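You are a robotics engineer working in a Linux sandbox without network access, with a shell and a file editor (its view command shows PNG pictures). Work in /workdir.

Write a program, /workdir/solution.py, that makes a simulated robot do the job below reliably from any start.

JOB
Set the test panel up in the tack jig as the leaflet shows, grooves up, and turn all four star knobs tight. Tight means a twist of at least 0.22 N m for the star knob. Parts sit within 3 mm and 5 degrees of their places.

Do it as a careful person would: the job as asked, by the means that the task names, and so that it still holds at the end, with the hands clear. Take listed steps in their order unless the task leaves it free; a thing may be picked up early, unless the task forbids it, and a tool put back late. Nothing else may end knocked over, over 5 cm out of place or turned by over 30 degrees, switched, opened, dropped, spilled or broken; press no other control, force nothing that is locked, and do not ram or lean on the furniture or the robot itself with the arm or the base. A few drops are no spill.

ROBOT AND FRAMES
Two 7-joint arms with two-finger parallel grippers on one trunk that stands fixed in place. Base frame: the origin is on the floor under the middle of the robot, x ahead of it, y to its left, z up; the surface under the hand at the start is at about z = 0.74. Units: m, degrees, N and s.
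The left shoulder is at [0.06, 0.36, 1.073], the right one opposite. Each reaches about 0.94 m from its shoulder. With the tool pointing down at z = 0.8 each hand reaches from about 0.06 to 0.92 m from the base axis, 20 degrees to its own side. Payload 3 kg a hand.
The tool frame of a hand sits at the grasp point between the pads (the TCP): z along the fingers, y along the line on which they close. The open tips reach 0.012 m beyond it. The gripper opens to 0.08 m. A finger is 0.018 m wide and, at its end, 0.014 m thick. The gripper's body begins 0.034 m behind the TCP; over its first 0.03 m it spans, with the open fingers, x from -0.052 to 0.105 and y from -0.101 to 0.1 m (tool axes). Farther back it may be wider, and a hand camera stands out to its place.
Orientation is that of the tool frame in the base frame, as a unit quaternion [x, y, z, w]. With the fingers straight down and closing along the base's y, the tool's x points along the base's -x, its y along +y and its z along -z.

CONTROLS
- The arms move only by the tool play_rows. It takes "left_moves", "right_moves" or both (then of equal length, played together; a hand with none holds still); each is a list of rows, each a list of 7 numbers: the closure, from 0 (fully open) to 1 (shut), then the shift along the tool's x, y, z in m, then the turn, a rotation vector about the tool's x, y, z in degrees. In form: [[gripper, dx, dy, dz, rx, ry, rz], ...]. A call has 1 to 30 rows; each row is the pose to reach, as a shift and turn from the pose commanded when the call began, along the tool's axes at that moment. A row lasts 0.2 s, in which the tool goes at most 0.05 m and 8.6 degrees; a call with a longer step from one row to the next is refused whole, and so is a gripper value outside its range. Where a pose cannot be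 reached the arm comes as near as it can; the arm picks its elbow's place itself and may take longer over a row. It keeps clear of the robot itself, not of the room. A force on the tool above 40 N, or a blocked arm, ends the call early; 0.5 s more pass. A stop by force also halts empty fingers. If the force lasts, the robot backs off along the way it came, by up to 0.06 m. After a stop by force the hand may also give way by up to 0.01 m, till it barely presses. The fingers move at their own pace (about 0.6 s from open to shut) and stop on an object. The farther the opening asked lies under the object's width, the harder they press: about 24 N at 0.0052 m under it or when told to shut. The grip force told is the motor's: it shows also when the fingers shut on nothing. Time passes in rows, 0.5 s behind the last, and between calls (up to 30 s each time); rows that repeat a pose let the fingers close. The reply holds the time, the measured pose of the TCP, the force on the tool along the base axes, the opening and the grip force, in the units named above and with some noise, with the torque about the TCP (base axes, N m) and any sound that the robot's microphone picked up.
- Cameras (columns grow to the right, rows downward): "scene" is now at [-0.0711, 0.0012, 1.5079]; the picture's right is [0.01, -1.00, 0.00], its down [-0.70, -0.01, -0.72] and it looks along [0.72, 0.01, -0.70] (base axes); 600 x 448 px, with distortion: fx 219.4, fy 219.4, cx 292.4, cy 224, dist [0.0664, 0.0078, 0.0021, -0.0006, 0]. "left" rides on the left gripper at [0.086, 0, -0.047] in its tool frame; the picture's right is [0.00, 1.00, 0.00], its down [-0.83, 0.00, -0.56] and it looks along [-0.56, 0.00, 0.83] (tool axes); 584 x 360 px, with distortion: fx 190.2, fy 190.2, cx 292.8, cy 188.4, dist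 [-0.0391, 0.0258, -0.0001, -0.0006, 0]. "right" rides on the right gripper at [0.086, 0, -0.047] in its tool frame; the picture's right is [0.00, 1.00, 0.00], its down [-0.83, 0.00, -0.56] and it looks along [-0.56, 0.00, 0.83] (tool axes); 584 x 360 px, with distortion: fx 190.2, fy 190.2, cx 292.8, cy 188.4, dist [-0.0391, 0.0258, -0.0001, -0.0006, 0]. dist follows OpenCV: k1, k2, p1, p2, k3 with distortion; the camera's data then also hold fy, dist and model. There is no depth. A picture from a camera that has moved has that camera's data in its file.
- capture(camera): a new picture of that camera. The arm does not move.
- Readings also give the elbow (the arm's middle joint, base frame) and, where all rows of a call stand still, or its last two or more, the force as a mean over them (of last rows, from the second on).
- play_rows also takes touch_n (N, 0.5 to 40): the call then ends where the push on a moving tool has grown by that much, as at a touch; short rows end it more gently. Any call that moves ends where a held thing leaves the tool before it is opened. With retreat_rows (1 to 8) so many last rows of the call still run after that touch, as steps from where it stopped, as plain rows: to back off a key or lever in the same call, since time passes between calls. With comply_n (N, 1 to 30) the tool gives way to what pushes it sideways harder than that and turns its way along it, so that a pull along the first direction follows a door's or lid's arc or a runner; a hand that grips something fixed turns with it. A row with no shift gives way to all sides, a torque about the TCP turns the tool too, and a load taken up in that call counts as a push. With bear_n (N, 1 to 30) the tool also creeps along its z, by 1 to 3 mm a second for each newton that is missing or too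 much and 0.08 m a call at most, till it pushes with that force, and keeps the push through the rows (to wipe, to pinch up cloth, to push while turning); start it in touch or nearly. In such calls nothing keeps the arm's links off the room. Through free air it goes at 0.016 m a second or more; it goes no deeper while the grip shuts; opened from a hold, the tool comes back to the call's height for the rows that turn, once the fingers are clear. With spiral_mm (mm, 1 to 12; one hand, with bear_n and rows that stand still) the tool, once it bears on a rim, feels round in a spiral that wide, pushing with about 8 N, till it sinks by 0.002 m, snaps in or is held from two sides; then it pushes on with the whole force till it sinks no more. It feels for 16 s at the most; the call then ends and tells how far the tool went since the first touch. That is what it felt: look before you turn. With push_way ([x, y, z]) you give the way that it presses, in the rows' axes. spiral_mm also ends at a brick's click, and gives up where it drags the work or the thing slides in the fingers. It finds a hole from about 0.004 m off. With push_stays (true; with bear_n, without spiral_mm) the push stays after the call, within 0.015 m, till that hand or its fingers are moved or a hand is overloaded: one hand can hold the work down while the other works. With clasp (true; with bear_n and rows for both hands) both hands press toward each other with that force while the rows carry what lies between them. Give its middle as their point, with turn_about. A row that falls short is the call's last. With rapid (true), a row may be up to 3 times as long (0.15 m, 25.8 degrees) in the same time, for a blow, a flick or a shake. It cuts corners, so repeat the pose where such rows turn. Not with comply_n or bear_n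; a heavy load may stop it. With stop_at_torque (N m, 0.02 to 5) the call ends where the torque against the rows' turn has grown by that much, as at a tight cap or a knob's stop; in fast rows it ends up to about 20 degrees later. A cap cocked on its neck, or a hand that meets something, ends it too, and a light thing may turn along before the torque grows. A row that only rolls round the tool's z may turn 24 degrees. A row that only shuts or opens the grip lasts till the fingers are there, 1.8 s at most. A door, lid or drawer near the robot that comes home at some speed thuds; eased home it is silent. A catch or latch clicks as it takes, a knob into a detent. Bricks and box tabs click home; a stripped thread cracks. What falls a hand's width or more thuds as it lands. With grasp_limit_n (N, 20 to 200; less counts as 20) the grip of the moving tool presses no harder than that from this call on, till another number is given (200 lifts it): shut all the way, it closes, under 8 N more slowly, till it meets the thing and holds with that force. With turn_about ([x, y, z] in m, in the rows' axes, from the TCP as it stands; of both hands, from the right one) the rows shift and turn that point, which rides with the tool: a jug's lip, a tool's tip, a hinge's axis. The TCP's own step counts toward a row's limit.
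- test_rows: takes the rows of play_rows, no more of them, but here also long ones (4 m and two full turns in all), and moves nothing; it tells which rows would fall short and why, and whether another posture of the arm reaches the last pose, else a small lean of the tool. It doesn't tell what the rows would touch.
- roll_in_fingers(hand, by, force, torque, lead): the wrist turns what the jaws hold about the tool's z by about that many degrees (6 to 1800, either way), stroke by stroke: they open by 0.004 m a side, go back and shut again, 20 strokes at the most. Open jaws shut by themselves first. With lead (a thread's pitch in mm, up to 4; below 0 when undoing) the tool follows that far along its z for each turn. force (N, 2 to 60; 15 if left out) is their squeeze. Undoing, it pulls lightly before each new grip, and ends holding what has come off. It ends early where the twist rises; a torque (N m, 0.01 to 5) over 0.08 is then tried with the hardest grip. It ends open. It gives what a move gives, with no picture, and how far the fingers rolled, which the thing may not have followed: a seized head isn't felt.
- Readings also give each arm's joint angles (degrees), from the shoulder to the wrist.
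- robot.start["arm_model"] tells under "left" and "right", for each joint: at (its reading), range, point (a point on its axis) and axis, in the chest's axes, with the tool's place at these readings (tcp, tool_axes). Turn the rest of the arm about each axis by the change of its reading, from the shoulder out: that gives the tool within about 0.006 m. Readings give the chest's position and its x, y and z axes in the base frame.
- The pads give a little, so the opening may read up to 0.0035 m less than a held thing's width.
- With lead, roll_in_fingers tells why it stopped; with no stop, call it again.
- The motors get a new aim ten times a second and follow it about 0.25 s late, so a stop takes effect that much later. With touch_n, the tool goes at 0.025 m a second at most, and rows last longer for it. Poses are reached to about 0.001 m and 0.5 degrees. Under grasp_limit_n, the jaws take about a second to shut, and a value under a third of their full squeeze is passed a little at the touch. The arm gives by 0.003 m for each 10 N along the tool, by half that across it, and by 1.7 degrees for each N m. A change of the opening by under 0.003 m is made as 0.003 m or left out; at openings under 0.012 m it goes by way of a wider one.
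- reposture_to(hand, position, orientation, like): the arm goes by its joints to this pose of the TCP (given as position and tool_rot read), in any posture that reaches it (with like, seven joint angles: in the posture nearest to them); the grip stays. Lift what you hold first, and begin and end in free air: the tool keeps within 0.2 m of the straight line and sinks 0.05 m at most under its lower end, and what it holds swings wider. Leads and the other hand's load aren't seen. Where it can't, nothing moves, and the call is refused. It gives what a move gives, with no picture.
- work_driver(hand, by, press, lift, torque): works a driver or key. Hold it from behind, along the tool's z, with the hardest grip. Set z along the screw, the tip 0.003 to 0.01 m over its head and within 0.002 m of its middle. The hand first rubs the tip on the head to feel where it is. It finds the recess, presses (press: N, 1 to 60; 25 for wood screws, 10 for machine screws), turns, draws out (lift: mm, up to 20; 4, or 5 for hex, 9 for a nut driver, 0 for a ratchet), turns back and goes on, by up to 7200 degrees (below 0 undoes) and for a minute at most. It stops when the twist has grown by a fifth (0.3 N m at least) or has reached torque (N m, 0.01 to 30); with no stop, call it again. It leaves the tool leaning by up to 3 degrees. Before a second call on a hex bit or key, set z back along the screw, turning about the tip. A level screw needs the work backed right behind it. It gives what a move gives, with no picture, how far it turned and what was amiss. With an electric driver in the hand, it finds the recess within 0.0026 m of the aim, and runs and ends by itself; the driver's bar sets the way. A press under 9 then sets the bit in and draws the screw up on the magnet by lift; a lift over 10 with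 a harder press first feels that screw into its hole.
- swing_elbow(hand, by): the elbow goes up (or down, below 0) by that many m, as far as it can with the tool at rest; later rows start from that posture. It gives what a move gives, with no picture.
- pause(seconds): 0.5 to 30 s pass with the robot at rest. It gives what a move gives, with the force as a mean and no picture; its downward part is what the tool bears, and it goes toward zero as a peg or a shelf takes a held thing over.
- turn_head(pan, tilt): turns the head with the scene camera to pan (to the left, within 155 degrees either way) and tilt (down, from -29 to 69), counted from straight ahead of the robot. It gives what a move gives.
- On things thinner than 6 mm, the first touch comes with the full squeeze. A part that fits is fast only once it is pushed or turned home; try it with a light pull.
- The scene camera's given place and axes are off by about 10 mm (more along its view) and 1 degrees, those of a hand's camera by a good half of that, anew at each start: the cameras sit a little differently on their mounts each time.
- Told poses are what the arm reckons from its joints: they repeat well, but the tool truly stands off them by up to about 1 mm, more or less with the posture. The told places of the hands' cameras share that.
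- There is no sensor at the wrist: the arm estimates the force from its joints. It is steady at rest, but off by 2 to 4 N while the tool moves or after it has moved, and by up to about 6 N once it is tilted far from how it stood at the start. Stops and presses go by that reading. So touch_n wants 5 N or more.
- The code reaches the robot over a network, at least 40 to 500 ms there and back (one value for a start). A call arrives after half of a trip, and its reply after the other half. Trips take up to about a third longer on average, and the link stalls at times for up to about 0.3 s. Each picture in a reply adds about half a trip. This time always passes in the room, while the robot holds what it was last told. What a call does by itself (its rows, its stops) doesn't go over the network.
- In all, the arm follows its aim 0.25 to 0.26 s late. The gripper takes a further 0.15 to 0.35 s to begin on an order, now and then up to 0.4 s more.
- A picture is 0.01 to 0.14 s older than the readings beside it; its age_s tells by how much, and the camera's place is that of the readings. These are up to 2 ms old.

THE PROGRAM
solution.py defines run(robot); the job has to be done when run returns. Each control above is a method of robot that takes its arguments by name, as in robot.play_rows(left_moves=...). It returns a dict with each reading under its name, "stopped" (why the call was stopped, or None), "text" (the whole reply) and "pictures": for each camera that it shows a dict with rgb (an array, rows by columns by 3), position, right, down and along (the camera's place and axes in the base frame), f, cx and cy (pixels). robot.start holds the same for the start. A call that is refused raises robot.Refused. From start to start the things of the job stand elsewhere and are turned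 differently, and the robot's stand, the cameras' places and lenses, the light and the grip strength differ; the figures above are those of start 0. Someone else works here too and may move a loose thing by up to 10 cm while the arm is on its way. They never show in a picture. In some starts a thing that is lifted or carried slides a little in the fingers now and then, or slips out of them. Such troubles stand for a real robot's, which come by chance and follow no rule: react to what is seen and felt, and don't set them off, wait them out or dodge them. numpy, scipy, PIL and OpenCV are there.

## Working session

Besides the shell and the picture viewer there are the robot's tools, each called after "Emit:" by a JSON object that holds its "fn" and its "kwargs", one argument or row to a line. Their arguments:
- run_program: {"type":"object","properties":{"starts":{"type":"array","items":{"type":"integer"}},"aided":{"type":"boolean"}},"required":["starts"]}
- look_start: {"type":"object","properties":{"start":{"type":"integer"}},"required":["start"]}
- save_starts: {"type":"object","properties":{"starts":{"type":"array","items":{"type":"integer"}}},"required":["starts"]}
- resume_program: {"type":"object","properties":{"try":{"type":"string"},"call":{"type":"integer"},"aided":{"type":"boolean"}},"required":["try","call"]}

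Start 0 reads:
time_s: 0.0
left_position: [0.5521, 0.1994, 1.0266]
left_tool_rot: [0.0, 1.0, 0.0, 0.0]
left_force: [0.0, 0.0, 0.0]
left_torque: [0.0, 0.0, 0.0]
left_opening: 0.08
left_grip_force: 0.0
left_joint angles: [13.5, -2.2, 4.6, 128.1, 0.2, 54.1, 17.9]
left_elbow: [0.1267, 0.3372, 1.3919]
right_position: [0.5414, -0.2692, 1.1155]
right_tool_rot: [0.0, 1.0, 0.0, 0.0]
right_force: [0.0, 0.0, 0.0]
right_torque: [0.0, 0.0, 0.0]
right_opening: 0.08
right_grip_force: 0.1
right_joint angles: [5.6, -11.7, 4.8, 125.1, 1.1, 66.6, 9.9]
right_elbow: [0.0747, -0.3521, 1.399]
chest position: [0.0003, 0.0001, 1.073]
chest axes: [[1.0, 0.0, 0.0], [0.0, 1.0, 0.0], [0.0, 0.0, 1.0]]
head pan, tilt: [0.8, 44.1]
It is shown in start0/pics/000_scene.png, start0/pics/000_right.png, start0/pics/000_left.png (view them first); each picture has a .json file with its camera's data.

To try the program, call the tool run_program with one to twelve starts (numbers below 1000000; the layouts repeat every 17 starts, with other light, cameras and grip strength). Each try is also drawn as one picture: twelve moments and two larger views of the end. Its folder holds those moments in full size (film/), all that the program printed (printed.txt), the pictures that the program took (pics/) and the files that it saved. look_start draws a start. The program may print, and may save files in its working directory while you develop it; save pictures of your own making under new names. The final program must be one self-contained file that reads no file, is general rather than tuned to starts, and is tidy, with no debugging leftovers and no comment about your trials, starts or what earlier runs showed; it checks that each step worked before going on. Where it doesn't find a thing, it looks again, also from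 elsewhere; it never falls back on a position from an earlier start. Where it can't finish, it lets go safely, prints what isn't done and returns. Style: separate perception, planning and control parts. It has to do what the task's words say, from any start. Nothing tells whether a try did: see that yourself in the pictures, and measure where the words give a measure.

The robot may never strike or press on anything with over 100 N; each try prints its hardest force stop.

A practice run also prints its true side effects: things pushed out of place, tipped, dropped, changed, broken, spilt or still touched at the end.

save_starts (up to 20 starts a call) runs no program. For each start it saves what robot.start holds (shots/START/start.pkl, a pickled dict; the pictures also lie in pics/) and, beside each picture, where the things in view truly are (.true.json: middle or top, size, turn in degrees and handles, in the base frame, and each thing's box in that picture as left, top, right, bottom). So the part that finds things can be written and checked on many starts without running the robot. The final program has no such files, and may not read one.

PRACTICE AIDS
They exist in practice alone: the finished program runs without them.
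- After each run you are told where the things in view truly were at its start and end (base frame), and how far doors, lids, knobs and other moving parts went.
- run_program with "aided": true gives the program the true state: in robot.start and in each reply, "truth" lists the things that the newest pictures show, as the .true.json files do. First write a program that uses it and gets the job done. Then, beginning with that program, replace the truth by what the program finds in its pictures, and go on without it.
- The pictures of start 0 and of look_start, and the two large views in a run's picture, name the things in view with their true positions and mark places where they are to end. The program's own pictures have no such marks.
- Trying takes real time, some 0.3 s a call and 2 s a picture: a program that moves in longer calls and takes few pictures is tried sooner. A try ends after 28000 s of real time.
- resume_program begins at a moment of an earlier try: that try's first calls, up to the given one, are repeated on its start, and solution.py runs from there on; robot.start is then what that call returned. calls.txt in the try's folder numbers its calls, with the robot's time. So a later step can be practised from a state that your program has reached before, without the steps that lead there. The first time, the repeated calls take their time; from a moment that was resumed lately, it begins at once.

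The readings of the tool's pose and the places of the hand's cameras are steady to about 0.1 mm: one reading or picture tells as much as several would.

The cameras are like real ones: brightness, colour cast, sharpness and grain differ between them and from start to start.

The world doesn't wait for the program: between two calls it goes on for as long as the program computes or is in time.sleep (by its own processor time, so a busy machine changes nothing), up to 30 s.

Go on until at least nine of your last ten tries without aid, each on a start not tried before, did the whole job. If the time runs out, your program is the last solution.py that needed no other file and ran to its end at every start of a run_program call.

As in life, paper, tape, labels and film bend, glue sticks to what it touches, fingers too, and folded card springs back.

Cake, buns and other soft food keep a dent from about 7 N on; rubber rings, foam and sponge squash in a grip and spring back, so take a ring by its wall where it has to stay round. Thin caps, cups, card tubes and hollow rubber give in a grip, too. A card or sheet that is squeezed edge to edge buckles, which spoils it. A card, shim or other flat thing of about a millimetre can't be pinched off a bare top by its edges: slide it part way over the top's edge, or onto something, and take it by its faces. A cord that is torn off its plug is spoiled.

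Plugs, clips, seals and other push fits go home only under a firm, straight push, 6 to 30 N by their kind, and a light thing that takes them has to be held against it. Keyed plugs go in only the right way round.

```bash
cd /workdir; ls -laR . | head -50; cat start0/pics/*.json; nproc; free -g; python3 -c "import cv2, scipy, numpy; print(cv2.__version__, scipy.__version__, numpy.__version__)"; python3 --version
```

```text
.:
total 16
drwxr-xr-x  4 agent agent 4096 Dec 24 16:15 .
drwxr-xr-x 22 root  root  4096 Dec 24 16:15 ..
drwxr-xr-x  2 agent agent 4096 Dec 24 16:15 pics
drwxr-xr-x  3 agent agent 4096 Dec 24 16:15 start0

./pics:
total 8
drwxr-xr-x 2 agent agent 4096 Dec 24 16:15 .
drwxr-xr-x 4 agent agent 4096 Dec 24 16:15 ..

./start0:
total 12
drwxr-xr-x 3 agent agent 4096 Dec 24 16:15 .
drwxr-xr-x 4 agent agent 4096 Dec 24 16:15 ..
drwxr-xr-x 2 agent agent 4096 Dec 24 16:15 pics

./start0/pics:
total 960
drwxr-xr-x 2 agent agent   4096 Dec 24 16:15 .
drwxr-xr-x 3 agent agent   4096 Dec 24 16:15 ..
-rw-r--r-- 1 agent agent    277 Jan  1  1970 000_left.json
-rw-r--r-- 1 agent agent 297388 Jan  1  1970 000_left.png
-rw-r--r-- 1 agent agent    278 Jan  1  1970 000_right.json
-rw-r--r-- 1 agent agent 316768 Jan  1  1970 000_right.png
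-rw-r--r-- 1 agent agent    277 Jan  1  1970 000_scene.json
-rw-r--r-- 1 agent agent 341677 Jan  1  1970 000_scene.png
{"position": [0.4663, 0.1986, 1.0741], "right": [0.0011, 1.0, -0.0001], "down": [0.8257, -0.0009, 0.5641], "along": [0.5641, -0.0007, -0.8257], "f": 190.2, "cx": 292.8, "cy": 188.4, "fy": 190.2, "dist": [-0.0391, 0.0258, -0.0001, -0.0006, 0], "model": "radial", "age_s": 0.081}{"position": [0.4562, -0.2693, 1.1629], "right": [0.0017, 1.0, -0.0002], "down": [0.8256, -0.0013, 0.5643], "along": [0.5643, -0.0011, -0.8256], "f": 190.2, "cx": 292.8, "cy": 188.4, "fy": 190.2, "dist": [-0.0391, 0.0258, -0.0001, -0.0006, 0], "model": "radial", "age_s": 0.095}{"position": [-0.0711, 0.0012, 1.5079], "right": [0.0133, -0.9999, 0.0], "down": [-0.6954, -0.0093, -0.7186], "along": [0.7185, 0.0096, -0.6954], "f": 219.4, "cx": 292.4, "cy": 224.0, "fy": 219.4, "dist": [0.0664, 0.0078, 0.0021, -0.0006, 0], "model": "radial", "age_s": 0.095}2
               total        used        free      shared  buff/cache   available
Mem:               3           0           3           0           0           3
Swap:              0           0           0
4.12.0 1.16.1 2.3.5
Python 3.13.15
```

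View /workdir/start0/pics/000_scene.png

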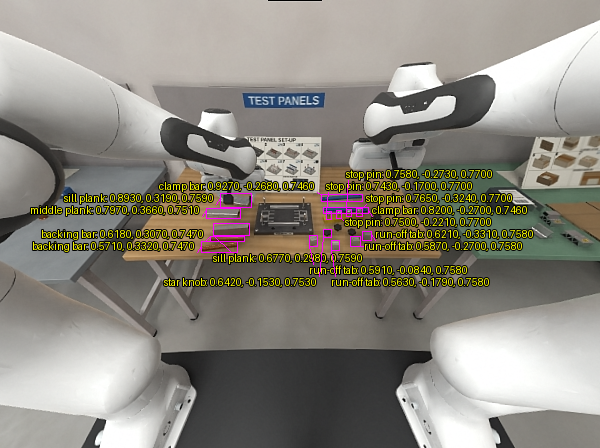

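View /workdir/start0/pics/000_left.png

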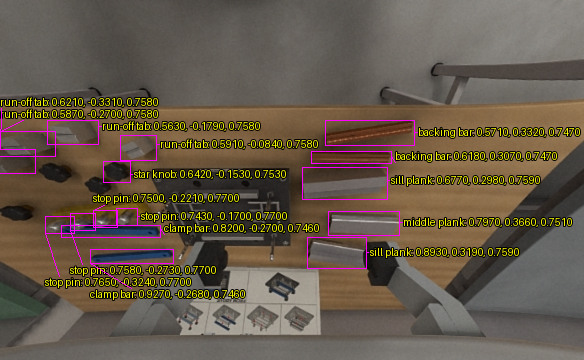

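View /workdir/start0/pics/000_right.png

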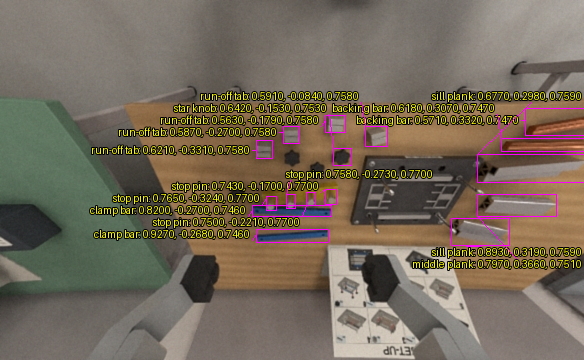

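Emit:
{"fn": "save_starts", "kwargs": {
  "starts": [0,1,2,3,4,5,6,7,8,9,10,11,12,13,14,15,16]
}}

```text
shots/0: start.pkl, pics/000_scene.true.json, pics/000_right.true.json, pics/000_left.true.json
shots/1: start.pkl, pics/000_scene.true.json, pics/000_right.true.json, pics/000_left.true.json
shots/2: start.pkl, pics/000_scene.true.json, pics/000_right.true.json, pics/000_left.true.json
shots/3: start.pkl, pics/000_scene.true.json, pics/000_right.true.json, pics/000_left.true.json
shots/4: start.pkl, pics/000_scene.true.json, pics/000_right.true.json, pics/000_left.true.json
shots/5: start.pkl, pics/000_scene.true.json, pics/000_right.true.json, pics/000_left.true.json
shots/6: start.pkl, pics/000_scene.true.json, pics/000_right.true.json, pics/000_left.true.json
shots/7: start.pkl, pics/000_scene.true.json, pics/000_right.true.json, pics/000_left.true.json
shots/8: start.pkl, pics/000_scene.true.json, pics/000_right.true.json, pics/000_left.true.json
shots/9: start.pkl, pics/000_scene.true.json, pics/000_right.true.json, pics/000_left.true.json
shots/10: start.pkl, pics/000_scene.true.json, pics/000_right.true.json, pics/000_left.true.json
shots/11: start.pkl, pics/000_scene.true.json, pics/000_right.true.json, pics/000_left.true.json
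shots/12: start.pkl, pics/000_scene.true.json, pics/000_right.true.json, pics/000_left.true.json
shots/13: start.pkl, pics/000_scene.true.json, pics/000_right.true.json, pics/000_left.true.json
shots/14: start.pkl, pics/000_scene.true.json, pics/000_right.true.json, pics/000_left.true.json
shots/15: start.pkl, pics/000_scene.true.json, pics/000_right.true.json, pics/000_left.true.json
shots/16: start.pkl, pics/000_scene.true.json, pics/000_right.true.json, pics/000_left.true.json
```

```bash
cd /workdir; ls -la shots/0 shots/0/pics; cat shots/0/pics/000_scene.true.json; echo; python3 -c "
import pickle
s=pickle.load(open('shots/0/start.pkl','rb'))
for k,v in s.items():
    if k=='pictures':
        for c,p in v.items(): print(c,{a:(b.shape if hasattr(b,'shape') else b) for a,b in p.items()})
    else: print(k,':',v)
"
```

```text
shots/0:
total 2040
drwxr-xr-x  3 agent agent    4096 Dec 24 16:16 .
drwxr-xr-x 19 agent agent    4096 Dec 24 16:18 ..
drwxr-xr-x  2 agent agent    4096 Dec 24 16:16 pics
-rw-r--r--  1 agent agent 2072843 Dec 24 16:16 start.pkl

shots/0/pics:
total 936
drwxr-xr-x 2 agent agent   4096 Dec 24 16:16 .
drwxr-xr-x 3 agent agent   4096 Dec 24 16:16 ..
-rw-r--r-- 1 agent agent    277 Jan  1  1970 000_left.json
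-rw-r--r-- 1 agent agent 283912 Jan  1  1970 000_left.png
-rw-r--r-- 1 agent agent   2739 Jan  1  1970 000_left.true.json
-rw-r--r-- 1 agent agent    278 Jan  1  1970 000_right.json
-rw-r--r-- 1 agent agent 305415 Jan  1  1970 000_right.png
-rw-r--r-- 1 agent agent   2751 Jan  1  1970 000_right.true.json
-rw-r--r-- 1 agent agent    277 Jan  1  1970 000_scene.json
-rw-r--r-- 1 agent agent 328045 Jan  1  1970 000_scene.png
-rw-r--r-- 1 agent agent   2751 Jan  1  1970 000_scene.true.json
{"time_s": 0.0, "things": [{"name": "stop pin", "centre": [0.743, -0.17, 0.77], "size": [0.022, 0.022, 0.051], "yaw": -82.0, "tilt": 0, "foot_top_z": [0.744, 0.795], "box": [326, 211, 331, 219]}, {"name": "stop pin", "centre": [0.75, -0.221, 0.77], "size": [0.022, 0.022, 0.051], "yaw": -82.0, "tilt": 0, "foot_top_z": [0.744, 0.795], "box": [336, 210, 341, 218]}, {"name": "stop pin", "centre": [0.758, -0.273, 0.77], "size": [0.022, 0.022, 0.051], "yaw": -82.0, "tilt": 0, "foot_top_z": [0.744, 0.795], "box": [346, 209, 351, 216]}, {"name": "stop pin", "centre": [0.765, -0.324, 0.77], "size": [0.022, 0.022, 0.051], "yaw": -82.0, "tilt": 0, "foot_top_z": [0.744, 0.795], "box": [356, 208, 362, 216]}, {"name": "backing bar", "centre": [0.571, 0.332, 0.747], "size": [0.15, 0.018, 0.015], "yaw": -81.0, "tilt": 0, "foot_top_z": [0.74, 0.755], "box": [201, 241, 237, 252]}, {"name": "sill plank", "centre": [0.893, 0.319, 0.759], "size": [0.16, 0.05, 0.038], "yaw": -104.0, "tilt": 0, "foot_top_z": [0.74, 0.778], "box": [220, 193, 251, 207]}, {"name": "clamp bar", "centre": [0.82, -0.27, 0.746], "size": [0.23, 0.022, 0.012], "yaw": -93.0, "tilt": 0, "foot_top_z": [0.74, 0.752], "box": [323, 207, 368, 213]}, {"name": "backing bar", "centre": [0.618, 0.307, 0.747], "size": [0.15, 0.018, 0.015], "yaw": -91.0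, "tilt": 0, "foot_top_z": [0.74, 0.755], "box": [210, 236, 244, 241]}, {"name": "sill plank", "centre": [0.677, 0.298, 0.759], "size": [0.16, 0.05, 0.038], "yaw": 96.0, "tilt": 0, "foot_top_z": [0.74, 0.778], "box": [213, 223, 249, 235]}, {"name": "clamp bar", "centre": [0.927, -0.268, 0.746], "size": [0.23, 0.022, 0.012], "yaw": -84.0, "tilt": 0, "foot_top_z": [0.74, 0.752], "box": [321, 194, 362, 201]}, {"name": "middle plank", "centre": [0.797, 0.366, 0.751], "size": [0.16, 0.054, 0.022], "yaw": -94.0, "tilt": 0, "foot_top_z": [0.74, 0.762], "box": [206, 208, 240, 218]}, {"name": "run-off tab", "centre": [0.591, -0.084, 0.758], "size": [0.03, 0.026, 0.037], "yaw": -72.0, "tilt": 0, "foot_top_z": [0.74, 0.777], "box": [309, 235, 317, 246]}, {"name": "run-off tab", "centre": [0.563, -0.179, 0.758], "size": [0.03, 0.026, 0.037], "yaw": -92.0, "tilt": 0, "foot_top_z": [0.74, 0.777], "box": [331, 240, 339, 250]}, {"name": "run-off tab", "centre": [0.587, -0.27, 0.758], "size": [0.03, 0.026, 0.037], "yaw": -86.0, "tilt": 0, "foot_top_z": [0.74, 0.777], "box": [350, 236, 360, 246]}, {"name": "run-off tab", "centre": [0.621, -0.331, 0.758], "size": [0.03, 0.026, 0.037], "yaw": -94.0, "tilt": 0, "foot_top_z": [0.74, 0.777], "box": [362, 231, 371, 240]}, {"name": "star knob", "centre": [0.642, -0.153, 0.753], "size": [0.04, 0.035, 0.026], "yaw": -8.0, "tilt": 0, "foot_top_z": [0.74, 0.766], "box": [323, 229, 331, 237]}]}
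stopped : None
text : time_s: 0.0
left_position: [0.5521, 0.1994, 1.0266]
left_tool_rot: [0.0, 1.0, 0.0, 0.0]
left_force: [0.0, 0.0, 0.0]
left_torque: [0.0, 0.0, 0.0]
left_opening: 0.08
left_grip_force: 0.0
left_joint angles: [13.5, -2.2, 4.6, 128.1, 0.2, 54.1, 17.9]
left_elbow: [0.1267, 0.3372, 1.3919]
right_position: [0.5414, -0.2692, 1.1155]
right_tool_rot: [0.0, 1.0, 0.0, 0.0]
right_force: [0.0, 0.0, 0.0]
right_torque: [0.0, 0.0, 0.0]
right_opening: 0.08
right_grip_force: 0.1
right_joint angles: [5.6, -11.7, 4.8, 125.1, 1.1, 66.6, 9.9]
right_elbow: [0.0747, -0.3521, 1.399]
chest position: [0.0003, 0.0001, 1.073]
chest axes: [[1.0, 0.0, 0.0], [0.0, 1.0, 0.0], [0.0, 0.0, 1.0]]
head pan, tilt: [0.8, 44.1]
time_s : 0.0
left_position : [0.5521, 0.1994, 1.0266]
left_tool_rot : [0.0, 1.0, 0.0, 0.0]
left_force : [0.0, 0.0, 0.0]
left_torque : [0.0, 0.0, 0.0]
left_opening : 0.08
left_grip_force : 0.0
left_joint angles : [13.5, -2.2, 4.6, 128.1, 0.2, 54.1, 17.9]
left_elbow : [0.1267, 0.3372, 1.3919]
right_position : [0.5414, -0.2692, 1.1155]
right_tool_rot : [0.0, 1.0, 0.0, 0.0]
right_force : [0.0, 0.0, 0.0]
right_torque : [0.0, 0.0, 0.0]
right_opening : 0.08
right_grip_force : 0.1
right_joint angles : [5.6, -11.7, 4.8, 125.1, 1.1, 66.6, 9.9]
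right_elbow : [0.0747, -0.3521, 1.399]
chest position : [0.0003, 0.0001, 1.073]
chest axes : [[1.0, 0.0, 0.0], [0.0, 1.0, 0.0], [0.0, 0.0, 1.0]]
head pan, tilt : [0.8, 44.1]
scene {'position': (3,), 'right': (3,), 'down': (3,), 'along': (3,), 'f': 219.4, 'cx': 292.4, 'cy': 224.0, 'fy': 219.4, 'dist': (5,), 'model': 'radial', 'age_s': 0.095, 'rgb': (448, 600, 3)}
right {'position': (3,), 'right': (3,), 'down': (3,), 'along': (3,), 'f': 190.2, 'cx': 292.8, 'cy': 188.4, 'fy': 190.2, 'dist': (5,), 'model': 'radial', 'age_s': 0.095, 'rgb': (360, 584, 3)}
left {'position': (3,), 'right': (3,), 'down': (3,), 'along': (3,), 'f': 190.2, 'cx': 292.8, 'cy': 188.4, 'fy': 190.2, 'dist': (5,), 'model': 'radial', 'age_s': 0.081, 'rgb': (360, 584, 3)}
arm_model : {'left': {'at': [13.47, -2.21, 4.57, 128.13, 0.21, 54.06, 17.92], 'range': [[-164.0, 164.0], [-99.0, 99.0], [-164.0, 164.0], [6.0, 174.0], [-164.0, 164.0], [-33.0, 179.0], [-209.0, 119.0]], 'point': [[0.06, 0.36, 0.0], [0.06, 0.36, 0.0], [0.0481, 0.3628, 0.3158], [0.1265, 0.3373, 0.3189], [0.4684, 0.2264, 0.1605], [0.4684, 0.2264, 0.1605], [0.5521, 0.1994, 0.0535]], 'axis': [[0.0, 0.0, -1.0], [0.233, 0.9725, 0.0], [0.0375, -0.009, -0.9993], [0.3098, 0.9508, 0.0031], [-0.7706, 0.2491, 0.5867], [0.3078, 0.9515, 0.0002], [-0.0003, -0.0001, 1.0]], 'slides': [False, False, False, False, False, False, False], 'tcp': [0.5522, 0.1994, -0.0465], 'tool_axes': [[-1.0, 0.0001, -0.0003], [0.0001, 1.0, 0.0001], [0.0003, 0.0001, -1.0]]}, 'right': {'at': [5.6, -11.74, 4.76, 125.08, 1.06, 66.62, 9.86], 'range': [[-164.0, 164.0], [-99.0, 99.0], [-164.0, 164.0], [6.0, 174.0], [-164.0, 164.0], [-33.0, 179.0], [-209.0, 119.0]], 'point': [[0.06, -0.36, 0.0], [0.06, -0.36, 0.0], [-0.004, -0.3663, 0.3094], [0.0754, -0.3516, 0.3261], [0.4547, -0.2843,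 0.2495], [0.4547, -0.2843, 0.2495], [0.5414, -0.2692, 0.1425]], 'axis': [[0.0, 0.0, 1.0], [-0.0976, 0.9952, 0.0], [-0.2025, -0.0199, 0.9791], [-0.178, 0.9839, -0.0169], [0.9044, 0.1569, -0.3967], [-0.1708, 0.9853, 0.0001], [0.0001, 0.0001, -1.0]], 'slides': [False, False, False, False, False, False, False], 'tcp': [0.5415, -0.2692, 0.0425], 'tool_axes': [[-1.0, 0.0004, -0.0001], [0.0004, 1.0, 0.0001], [0.0001, 0.0001, -1.0]]}}
```

```bash
cd /workdir; mkdir -p v; python3 -c "
import cv2,numpy as np
ims=[]
for c in ['scene','left','right']:
    im=cv2.imread(f'shots/0/pics/000_{c}.png')
    if c=='scene': im=im[120:270,190:390]; s=6
    elif c=='left': im=im[90:360,0:450]; s=3
    else: im=im[90:360,230:584]; s=4
    cv2.imwrite(f'v/s0_{c}.png',cv2.resize(im,None,fx=s,fy=s,interpolation=cv2.INTER_CUBIC))
"
python3 - <<'E'
import json
for s in range(17):
    seen={}
    for c in ['scene','left','right']:
        for t in json.load(open(f'/workdir/shots/{s}/pics/000_{c}.true.json'))['things']:
            seen[(t['name'],tuple(t['centre']))]=t
    print('---',s)
    for k in sorted(seen):
        t=seen[k]; print('  ',t['name'],t['centre'],t['size'],t['yaw'],t['tilt'],{a:b for a,b in t.items() if a not in('name','centre','size','yaw','tilt','box','foot_top_z')})
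    if s>=3: break
E
```

```text
--- 0
   backing bar [0.571, 0.332, 0.747] [0.15, 0.018, 0.015] -81.0 0 {}
   backing bar [0.618, 0.307, 0.747] [0.15, 0.018, 0.015] -91.0 0 {}
   clamp bar [0.82, -0.27, 0.746] [0.23, 0.022, 0.012] -93.0 0 {}
   clamp bar [0.927, -0.268, 0.746] [0.23, 0.022, 0.012] -84.0 0 {}
   middle plank [0.797, 0.366, 0.751] [0.16, 0.054, 0.022] -94.0 0 {}
   run-off tab [0.563, -0.179, 0.758] [0.03, 0.026, 0.037] -92.0 0 {}
   run-off tab [0.587, -0.27, 0.758] [0.03, 0.026, 0.037] -86.0 0 {}
   run-off tab [0.591, -0.084, 0.758] [0.03, 0.026, 0.037] -72.0 0 {}
   run-off tab [0.621, -0.331, 0.758] [0.03, 0.026, 0.037] -94.0 0 {}
   sill plank [0.677, 0.298, 0.759] [0.16, 0.05, 0.038] 96.0 0 {}
   sill plank [0.893, 0.319, 0.759] [0.16, 0.05, 0.038] -104.0 0 {}
   star knob [0.642, -0.153, 0.753] [0.04, 0.035, 0.026] -8.0 0 {}
   stop pin [0.743, -0.17, 0.77] [0.022, 0.022, 0.051] -82.0 0 {}
   stop pin [0.75, -0.221, 0.77] [0.022, 0.022, 0.051] -82.0 0 {}
   stop pin [0.758, -0.273, 0.77] [0.022, 0.022, 0.051] -82.0 0 {}
   stop pin [0.765, -0.324, 0.77] [0.022, 0.022, 0.051] -82.0 0 {}
--- 1
   backing bar [0.585, 0.33, 0.747] [0.15, 0.018, 0.015] -96.0 0 {}
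   backing bar [0.633, 0.34, 0.747] [0.15, 0.018, 0.015] -90.0 0 {}
   clamp bar [0.832, -0.289, 0.746] [0.23, 0.022, 0.012] -92.0 0 {}
   clamp bar [0.901, -0.299, 0.746] [0.23, 0.022, 0.012] -80.0 0 {}
   middle plank [0.768, 0.3, 0.751] [0.16, 0.054, 0.022] -88.0 0 {}
   run-off tab [0.573, -0.201, 0.758] [0.03, 0.026, 0.037] -106.0 0 {}
   run-off tab [0.595, -0.362, 0.758] [0.03, 0.026, 0.037] -97.0 0 {}
   run-off tab [0.605, -0.125, 0.758] [0.03, 0.026, 0.037] -100.0 0 {}
   run-off tab [0.623, -0.238, 0.758] [0.03, 0.026, 0.037] -77.0 0 {}
   sill plank [0.691, 0.313, 0.759] [0.16, 0.05, 0.038] 95.0 0 {}
   sill plank [0.907, 0.375, 0.759] [0.16, 0.05, 0.038] -103.0 0 {}
   star knob [0.572, -0.071, 0.753] [0.04, 0.035, 0.026] 9.0 0 {}
   stop pin [0.735, -0.222, 0.77] [0.022, 0.022, 0.051] -81.0 0 {}
   stop pin [0.744, -0.273, 0.77] [0.022, 0.022, 0.051] -81.0 0 {}
   stop pin [0.752, -0.324, 0.77] [0.022, 0.022, 0.051] -81.0 0 {}
   stop pin [0.76, -0.376, 0.77] [0.022, 0.022, 0.051] -81.0 0 {}
--- 2
   backing bar [0.583, 0.382, 0.747] [0.15, 0.018, 0.015] -85.0 0 {}
   backing bar [0.636, 0.269, 0.747] [0.15, 0.018, 0.015] -100.0 0 {}
   clamp bar [0.833, -0.241, 0.746] [0.23, 0.022, 0.012] -91.0 0 {}
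   clamp bar [0.881, -0.284, 0.746] [0.23, 0.022, 0.012] -92.0 0 {}
   middle plank [0.82, 0.334, 0.751] [0.16, 0.054, 0.022] -114.0 0 {}
   run-off tab [0.575, -0.226, 0.758] [0.03, 0.026, 0.037] -82.0 0 {}
   run-off tab [0.594, -0.13, 0.758] [0.03, 0.026, 0.037] -102.0 0 {}
   run-off tab [0.605, -0.298, 0.758] [0.03, 0.026, 0.037] -101.0 0 {}
   run-off tab [0.735, -0.427, 0.758] [0.03, 0.026, 0.037] -99.0 0 {}
   sill plank [0.712, 0.32, 0.759] [0.16, 0.05, 0.038] 92.0 0 {}
   sill plank [0.931, 0.276, 0.759] [0.16, 0.05, 0.038] -90.0 0 {}
   star knob [0.593, -0.054, 0.753] [0.04, 0.035, 0.026] -26.0 0 {}
   stop pin [0.765, -0.187, 0.77] [0.022, 0.022, 0.051] -85.0 0 {}
   stop pin [0.77, -0.239, 0.77] [0.022, 0.022, 0.051] -85.0 0 {}
   stop pin [0.774, -0.291, 0.77] [0.022, 0.022, 0.051] -85.0 0 {}
   stop pin [0.778, -0.343, 0.77] [0.022, 0.022, 0.051] -85.0 0 {}
--- 3
   backing bar [0.578, 0.382, 0.747] [0.15, 0.018, 0.015] -91.0 0 {}
   backing bar [0.626, 0.324, 0.747] [0.15, 0.018, 0.015] -90.0 0 {}
   clamp bar [0.837, -0.245, 0.746] [0.23, 0.022, 0.012] -85.0 0 {}
   clamp bar [0.906, -0.254, 0.746] [0.23, 0.022, 0.012] -81.0 0 {}
   middle plank [0.787, 0.326, 0.751] [0.16, 0.054, 0.022] -94.0 0 {}
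   run-off tab [0.605, -0.308, 0.758] [0.03, 0.026, 0.037] -66.0 0 {}
   run-off tab [0.606, -0.169, 0.758] [0.03, 0.026, 0.037] -94.0 0 {}
   run-off tab [0.617, -0.237, 0.758] [0.03, 0.026, 0.037] -105.0 0 {}
   run-off tab [0.713, -0.413, 0.758] [0.03, 0.026, 0.037] -66.0 0 {}
   sill plank [0.684, 0.289, 0.759] [0.16, 0.05, 0.038] 92.0 0 {}
   sill plank [0.908, 0.366, 0.759] [0.16, 0.05, 0.038] -71.0 0 {}
   star knob [0.661, -0.158, 0.753] [0.04, 0.035, 0.026] 6.0 0 {}
   stop pin [0.743, -0.32, 0.77] [0.022, 0.022, 0.051] -98.0 0 {}
   stop pin [0.75, -0.268, 0.77] [0.022, 0.022, 0.051] -98.0 0 {}
   stop pin [0.758, -0.217, 0.77] [0.022, 0.022, 0.051] -98.0 0 {}
   stop pin [0.766, -0.166, 0.77] [0.022, 0.022, 0.051] -98.0 0 {}
```

View /workdir/v/s0_scene.png

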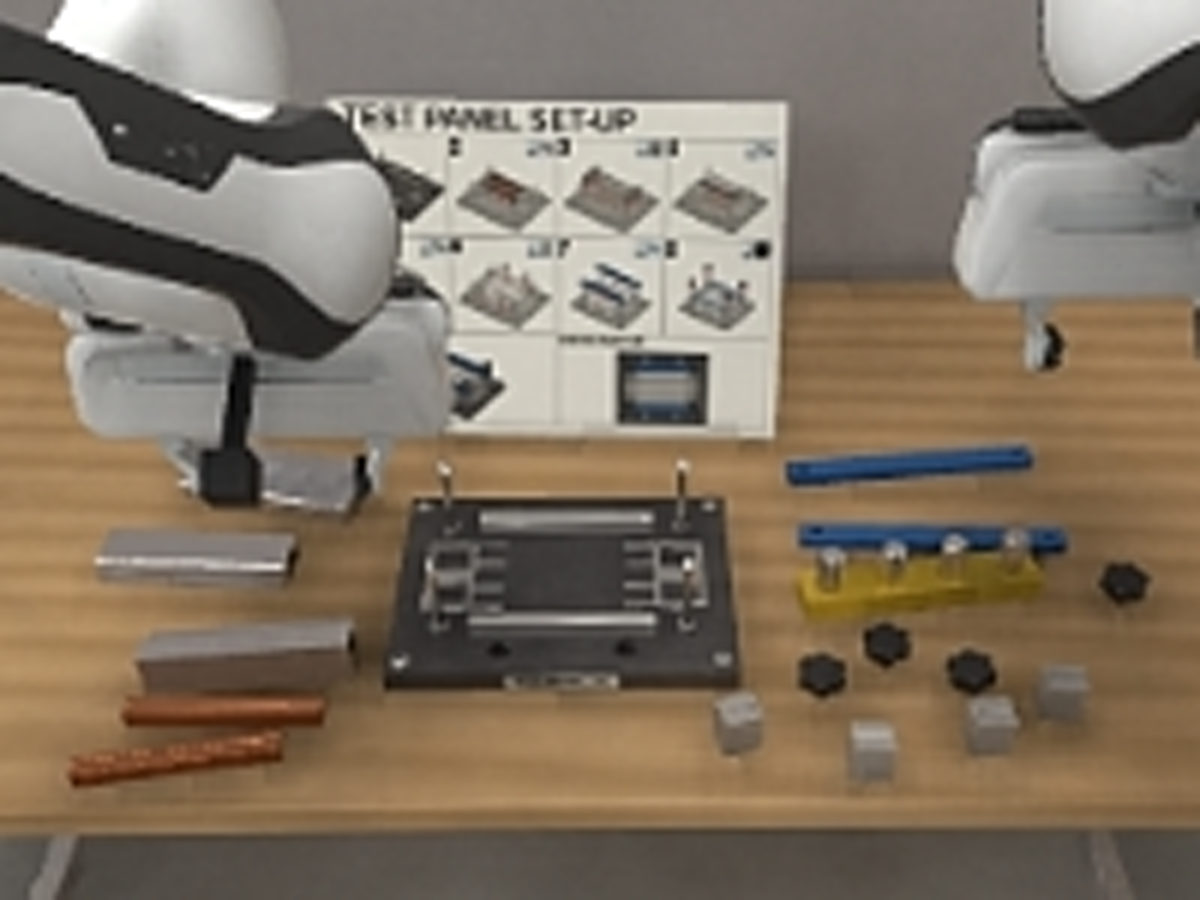

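View /workdir/v/s0_left.png

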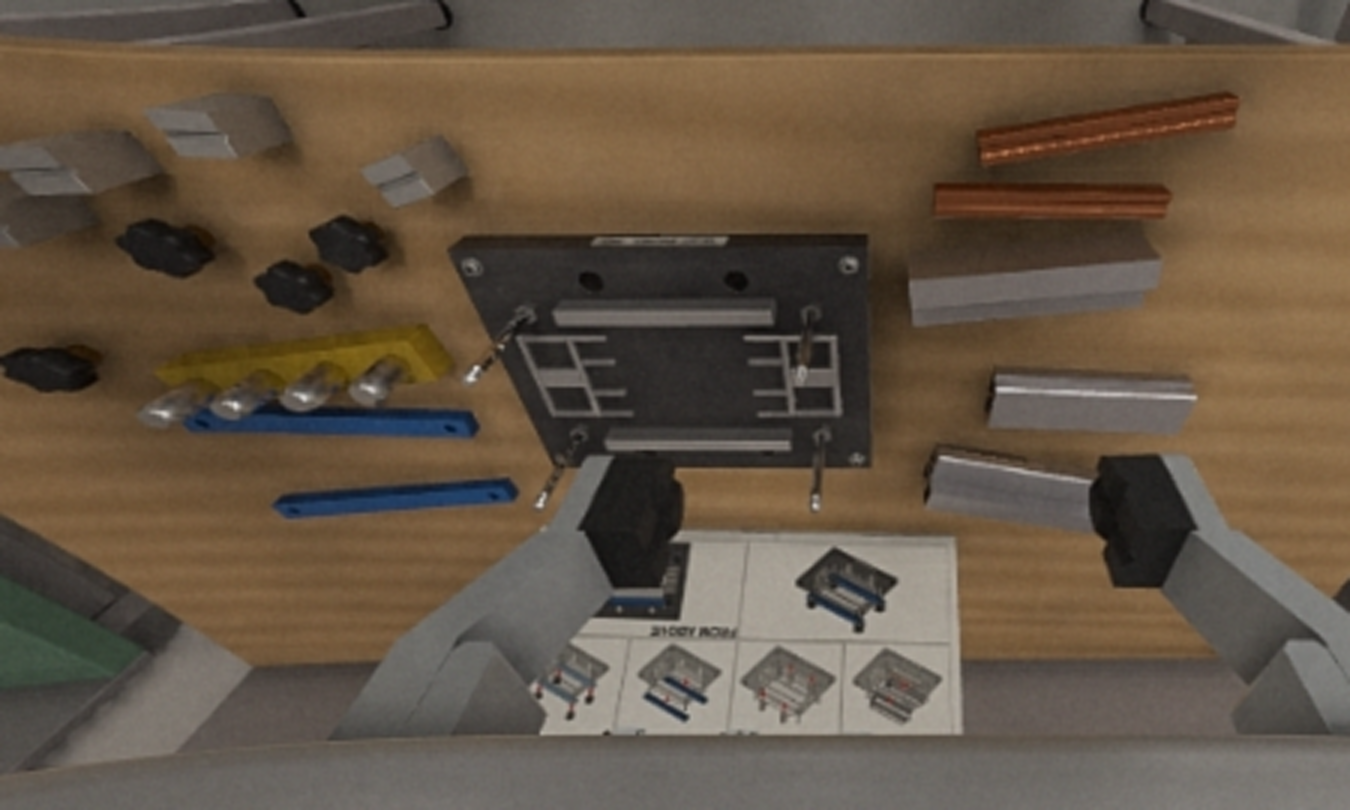

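View /workdir/v/s0_right.png

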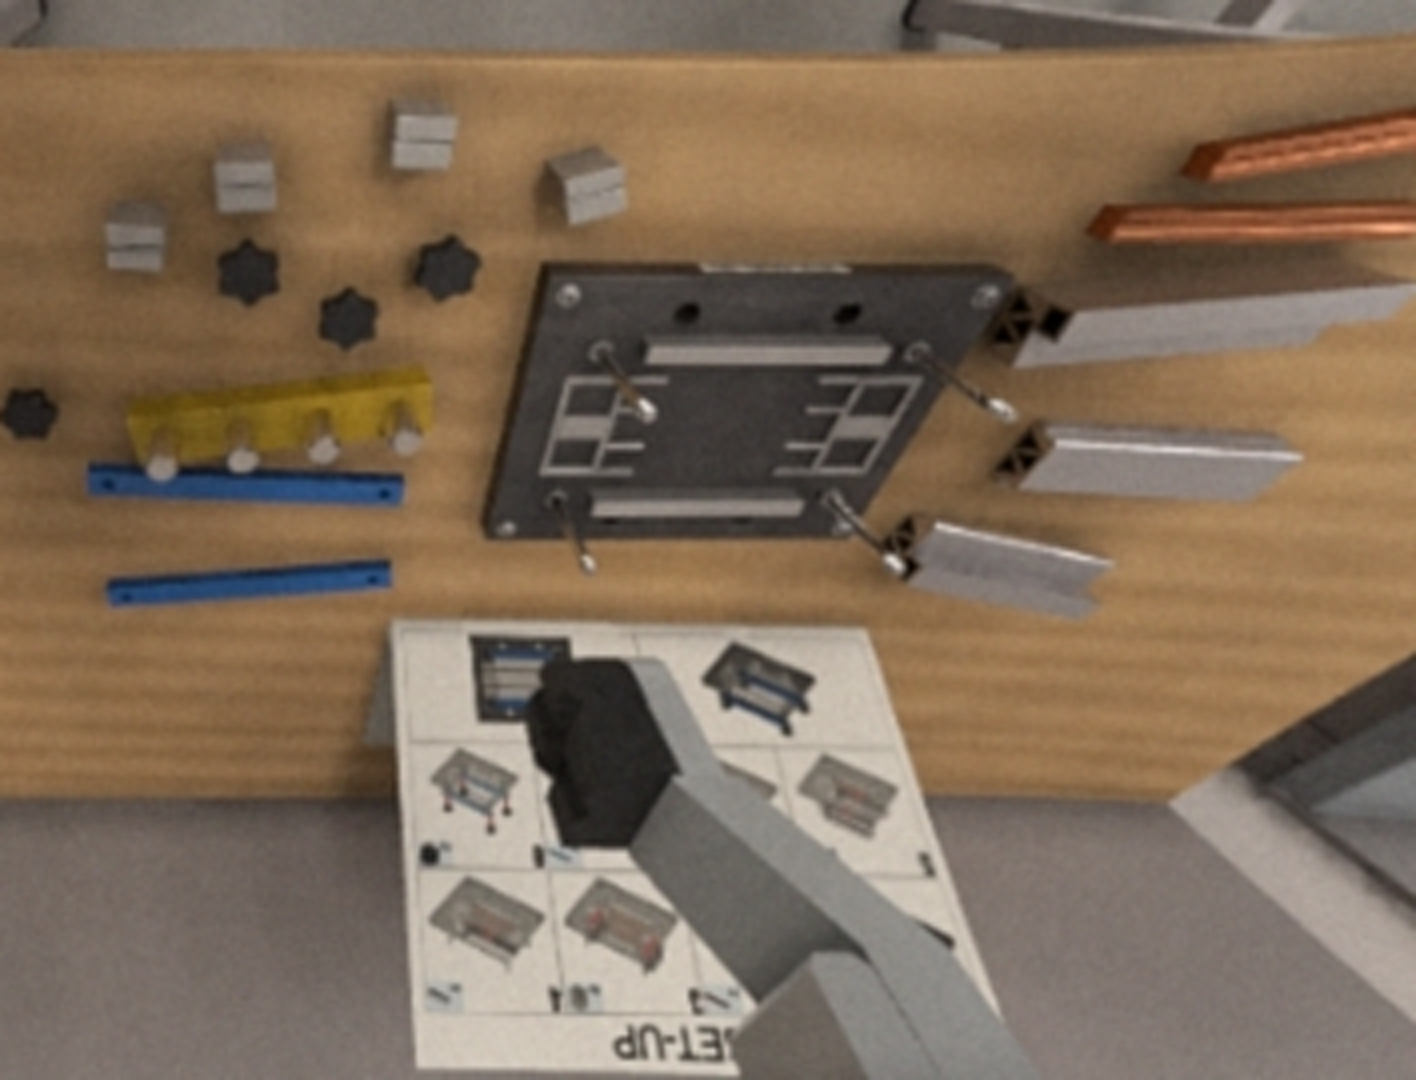

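```bash
cd /workdir; python3 -c "
import cv2,numpy as np
ims=[]
for s in range(16):
    im=cv2.imread(f'shots/{s+1}/pics/000_scene.png')
    im=im[110:280,170:420]
    im=cv2.resize(im,None,fx=2,fy=2,interpolation=cv2.INTER_CUBIC)
    cv2.putText(im,str(s+1),(5,25),0,0.9,(0,255,255),2)
    ims.append(im)
cv2.imwrite('v/m.png',np.vstack([np.hstack(ims[i*4:i*4+4]) for i in range(4)]))
"
python3 - <<'E'
import pickle,numpy as np,json
for s in range(17):
    d=pickle.load(open(f'/workdir/shots/{s}/start.pkl','rb'))
    p=d['pictures']
    zs=[t['foot_top_z'][0] for t in json.load(open(f'/workdir/shots/{s}/pics/000_scene.true.json'))['things']]
    print(s,d['left_position'],d['left_tool_rot'],d['right_position'],d['right_tool_rot'],d['chest position'],d['head pan, tilt'],p['scene']['f'],p['left']['f'],p['left']['rgb'].shape,p['scene']['rgb'].shape,min(zs))
E
```

```text
0 [0.5521, 0.1994, 1.0266] [0.0, 1.0, 0.0, 0.0] [0.5414, -0.2692, 1.1155] [0.0, 1.0, 0.0, 0.0] [0.0003, 0.0001, 1.073] [0.8, 44.1] 219.4 190.2 (360, 584, 3) (448, 600, 3) 0.74
1 [0.4779, 0.2204, 1.0556] [0.0, 1.0, 0.0, 0.0] [0.5777, -0.1724, 1.1097] [-0.001, 1.0, 0.0, 0.0] [-0.0, -0.0001, 1.0732] [2.1, 43.8] 225.1 190.2 (360, 584, 3) (448, 600, 3) 0.74
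2 [0.599, 0.3122, 1.108] [0.0, 1.0, 0.0, 0.0] [0.5405, -0.1802, 1.0459] [0.0, 1.0, 0.0, 0.001] [0.0, 0.0001, 1.073] [4.1, 44.9] 250.3 190.2 (360, 584, 3) (448, 600, 3) 0.74
3 [0.5157, 0.1768, 1.0921] [0.0, 1.0, 0.0, 0.0] [0.5433, -0.274, 1.0603] [0.0, 1.0, 0.0, 0.0] [-0.0002, 0.0, 1.0731] [-1.1, 44.1] 258.6 190.2 (360, 584, 3) (448, 600, 3) 0.74
4 [0.5598, 0.2096, 1.0629] [-0.001, 1.0, -0.001, 0.0] [0.6079, -0.2982, 1.0404] [0.0, 1.0, 0.0, 0.001] [0.0, -0.0001, 1.073] [3.5, 44.9] 255.8 190.2 (360, 584, 3) (448, 600, 3) 0.74
5 [0.6237, 0.2685, 1.0771] [0.0, 1.0, 0.0, -0.001] [0.6035, -0.2898, 1.1215] [0.0, 1.0, 0.0, 0.0] [0.0, -0.0, 1.0731] [2.0, 44.1] 287.6 190.2 (360, 584, 3) (448, 600, 3) 0.74
6 [0.6223, 0.299, 1.0398] [0.0, 1.0, 0.0, 0.0] [0.5339, -0.2279, 1.1144] [0.0, 1.0, 0.0, 0.0] [-0.0, -0.0, 1.0728] [-1.5, 44.3] 283.9 190.2 (360, 584, 3) (448, 600, 3) 0.74
7 [0.5292, 0.279, 1.0781] [0.0, 1.0, 0.0, 0.0] [0.6505, -0.2403, 1.1124] [0.0, 1.0, 0.0, 0.0] [0.0001, -0.0, 1.0731] [2.8, 44.2] 265.6 190.2 (360, 584, 3) (448, 600, 3) 0.74
8 [0.6363, 0.2481, 1.1092] [0.0, 1.0, 0.0, 0.0] [0.4696, -0.2399, 1.0335] [0.0, 1.0, 0.0, 0.0] [0.0002, -0.0001, 1.0729] [-0.1, 43.2] 233.9 190.2 (360, 584, 3) (448, 600, 3) 0.74
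9 [0.4915, 0.2851, 1.0594] [0.0, 1.0, 0.0, 0.0] [0.5855, -0.1687, 1.0593] [0.0, 1.0, 0.0, 0.0] [0.0001, -0.0, 1.0729] [-0.5, 45.1] 235.7 190.2 (360, 584, 3) (448, 600, 3) 0.74
10 [0.6379, 0.2686, 1.0326] [0.0, 1.0, 0.0, 0.001] [0.5898, -0.1728, 1.0773] [0.0, 1.0, 0.0, 0.001] [0.0001, -0.0, 1.073] [1.6, 43.4] 300.2 190.2 (360, 584, 3) (448, 600, 3) 0.74
11 [0.5047, 0.2509, 1.06] [0.002, 1.0, 0.001, -0.001] [0.5337, -0.1787, 1.0224] [0.001, 1.0, 0.0, 0.0] [0.0, -0.0001, 1.073] [2.3, 43.8] 251.7 190.2 (360, 584, 3) (448, 600, 3) 0.74
12 [0.594, 0.2645, 1.0889] [0.001, 1.0, 0.0, 0.0] [0.584, -0.2156, 1.0344] [0.0, 1.0, 0.0, 0.0] [-0.0002, 0.0, 1.0731] [4.3, 44.5] 276.5 190.2 (360, 584, 3) (448, 600, 3) 0.74
13 [0.5489, 0.3171, 1.1096] [0.0, 1.0, 0.0, 0.0] [0.5067, -0.1628, 1.0216] [0.0, 1.0, 0.0, 0.0] [-0.0, 0.0001, 1.073] [0.4, 43.6] 228.6 190.2 (360, 584, 3) (448, 600, 3) 0.74
14 [0.5012, 0.213, 1.0396] [0.0, 1.0, 0.0, -0.001] [0.5278, -0.2638, 1.1245] [0.0, 1.0, 0.001, 0.0] [-0.0, 0.0001, 1.0731] [-3.2, 44.1] 235.2 190.2 (360, 584, 3) (448, 600, 3) 0.74
15 [0.4707, 0.2492, 1.0394] [0.0, 1.0, 0.0, 0.0] [0.3744, -0.6376, 1.0213] [0.001, 1.0, 0.0, 0.0] [0.0002, 0.0002, 1.073] [3.0, 39.8] 254.6 190.2 (360, 584, 3) (448, 600, 3) 0.74
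16 [0.5143, 0.2234, 1.0562] [0.0, 1.0, 0.0, 0.0] [0.5107, -0.199, 1.0415] [0.0, 1.0, 0.0, 0.0] [0.0001, 0.0001, 1.0729] [4.6, 46.1] 217.6 190.2 (360, 584, 3) (448, 600, 3) 0.74
```

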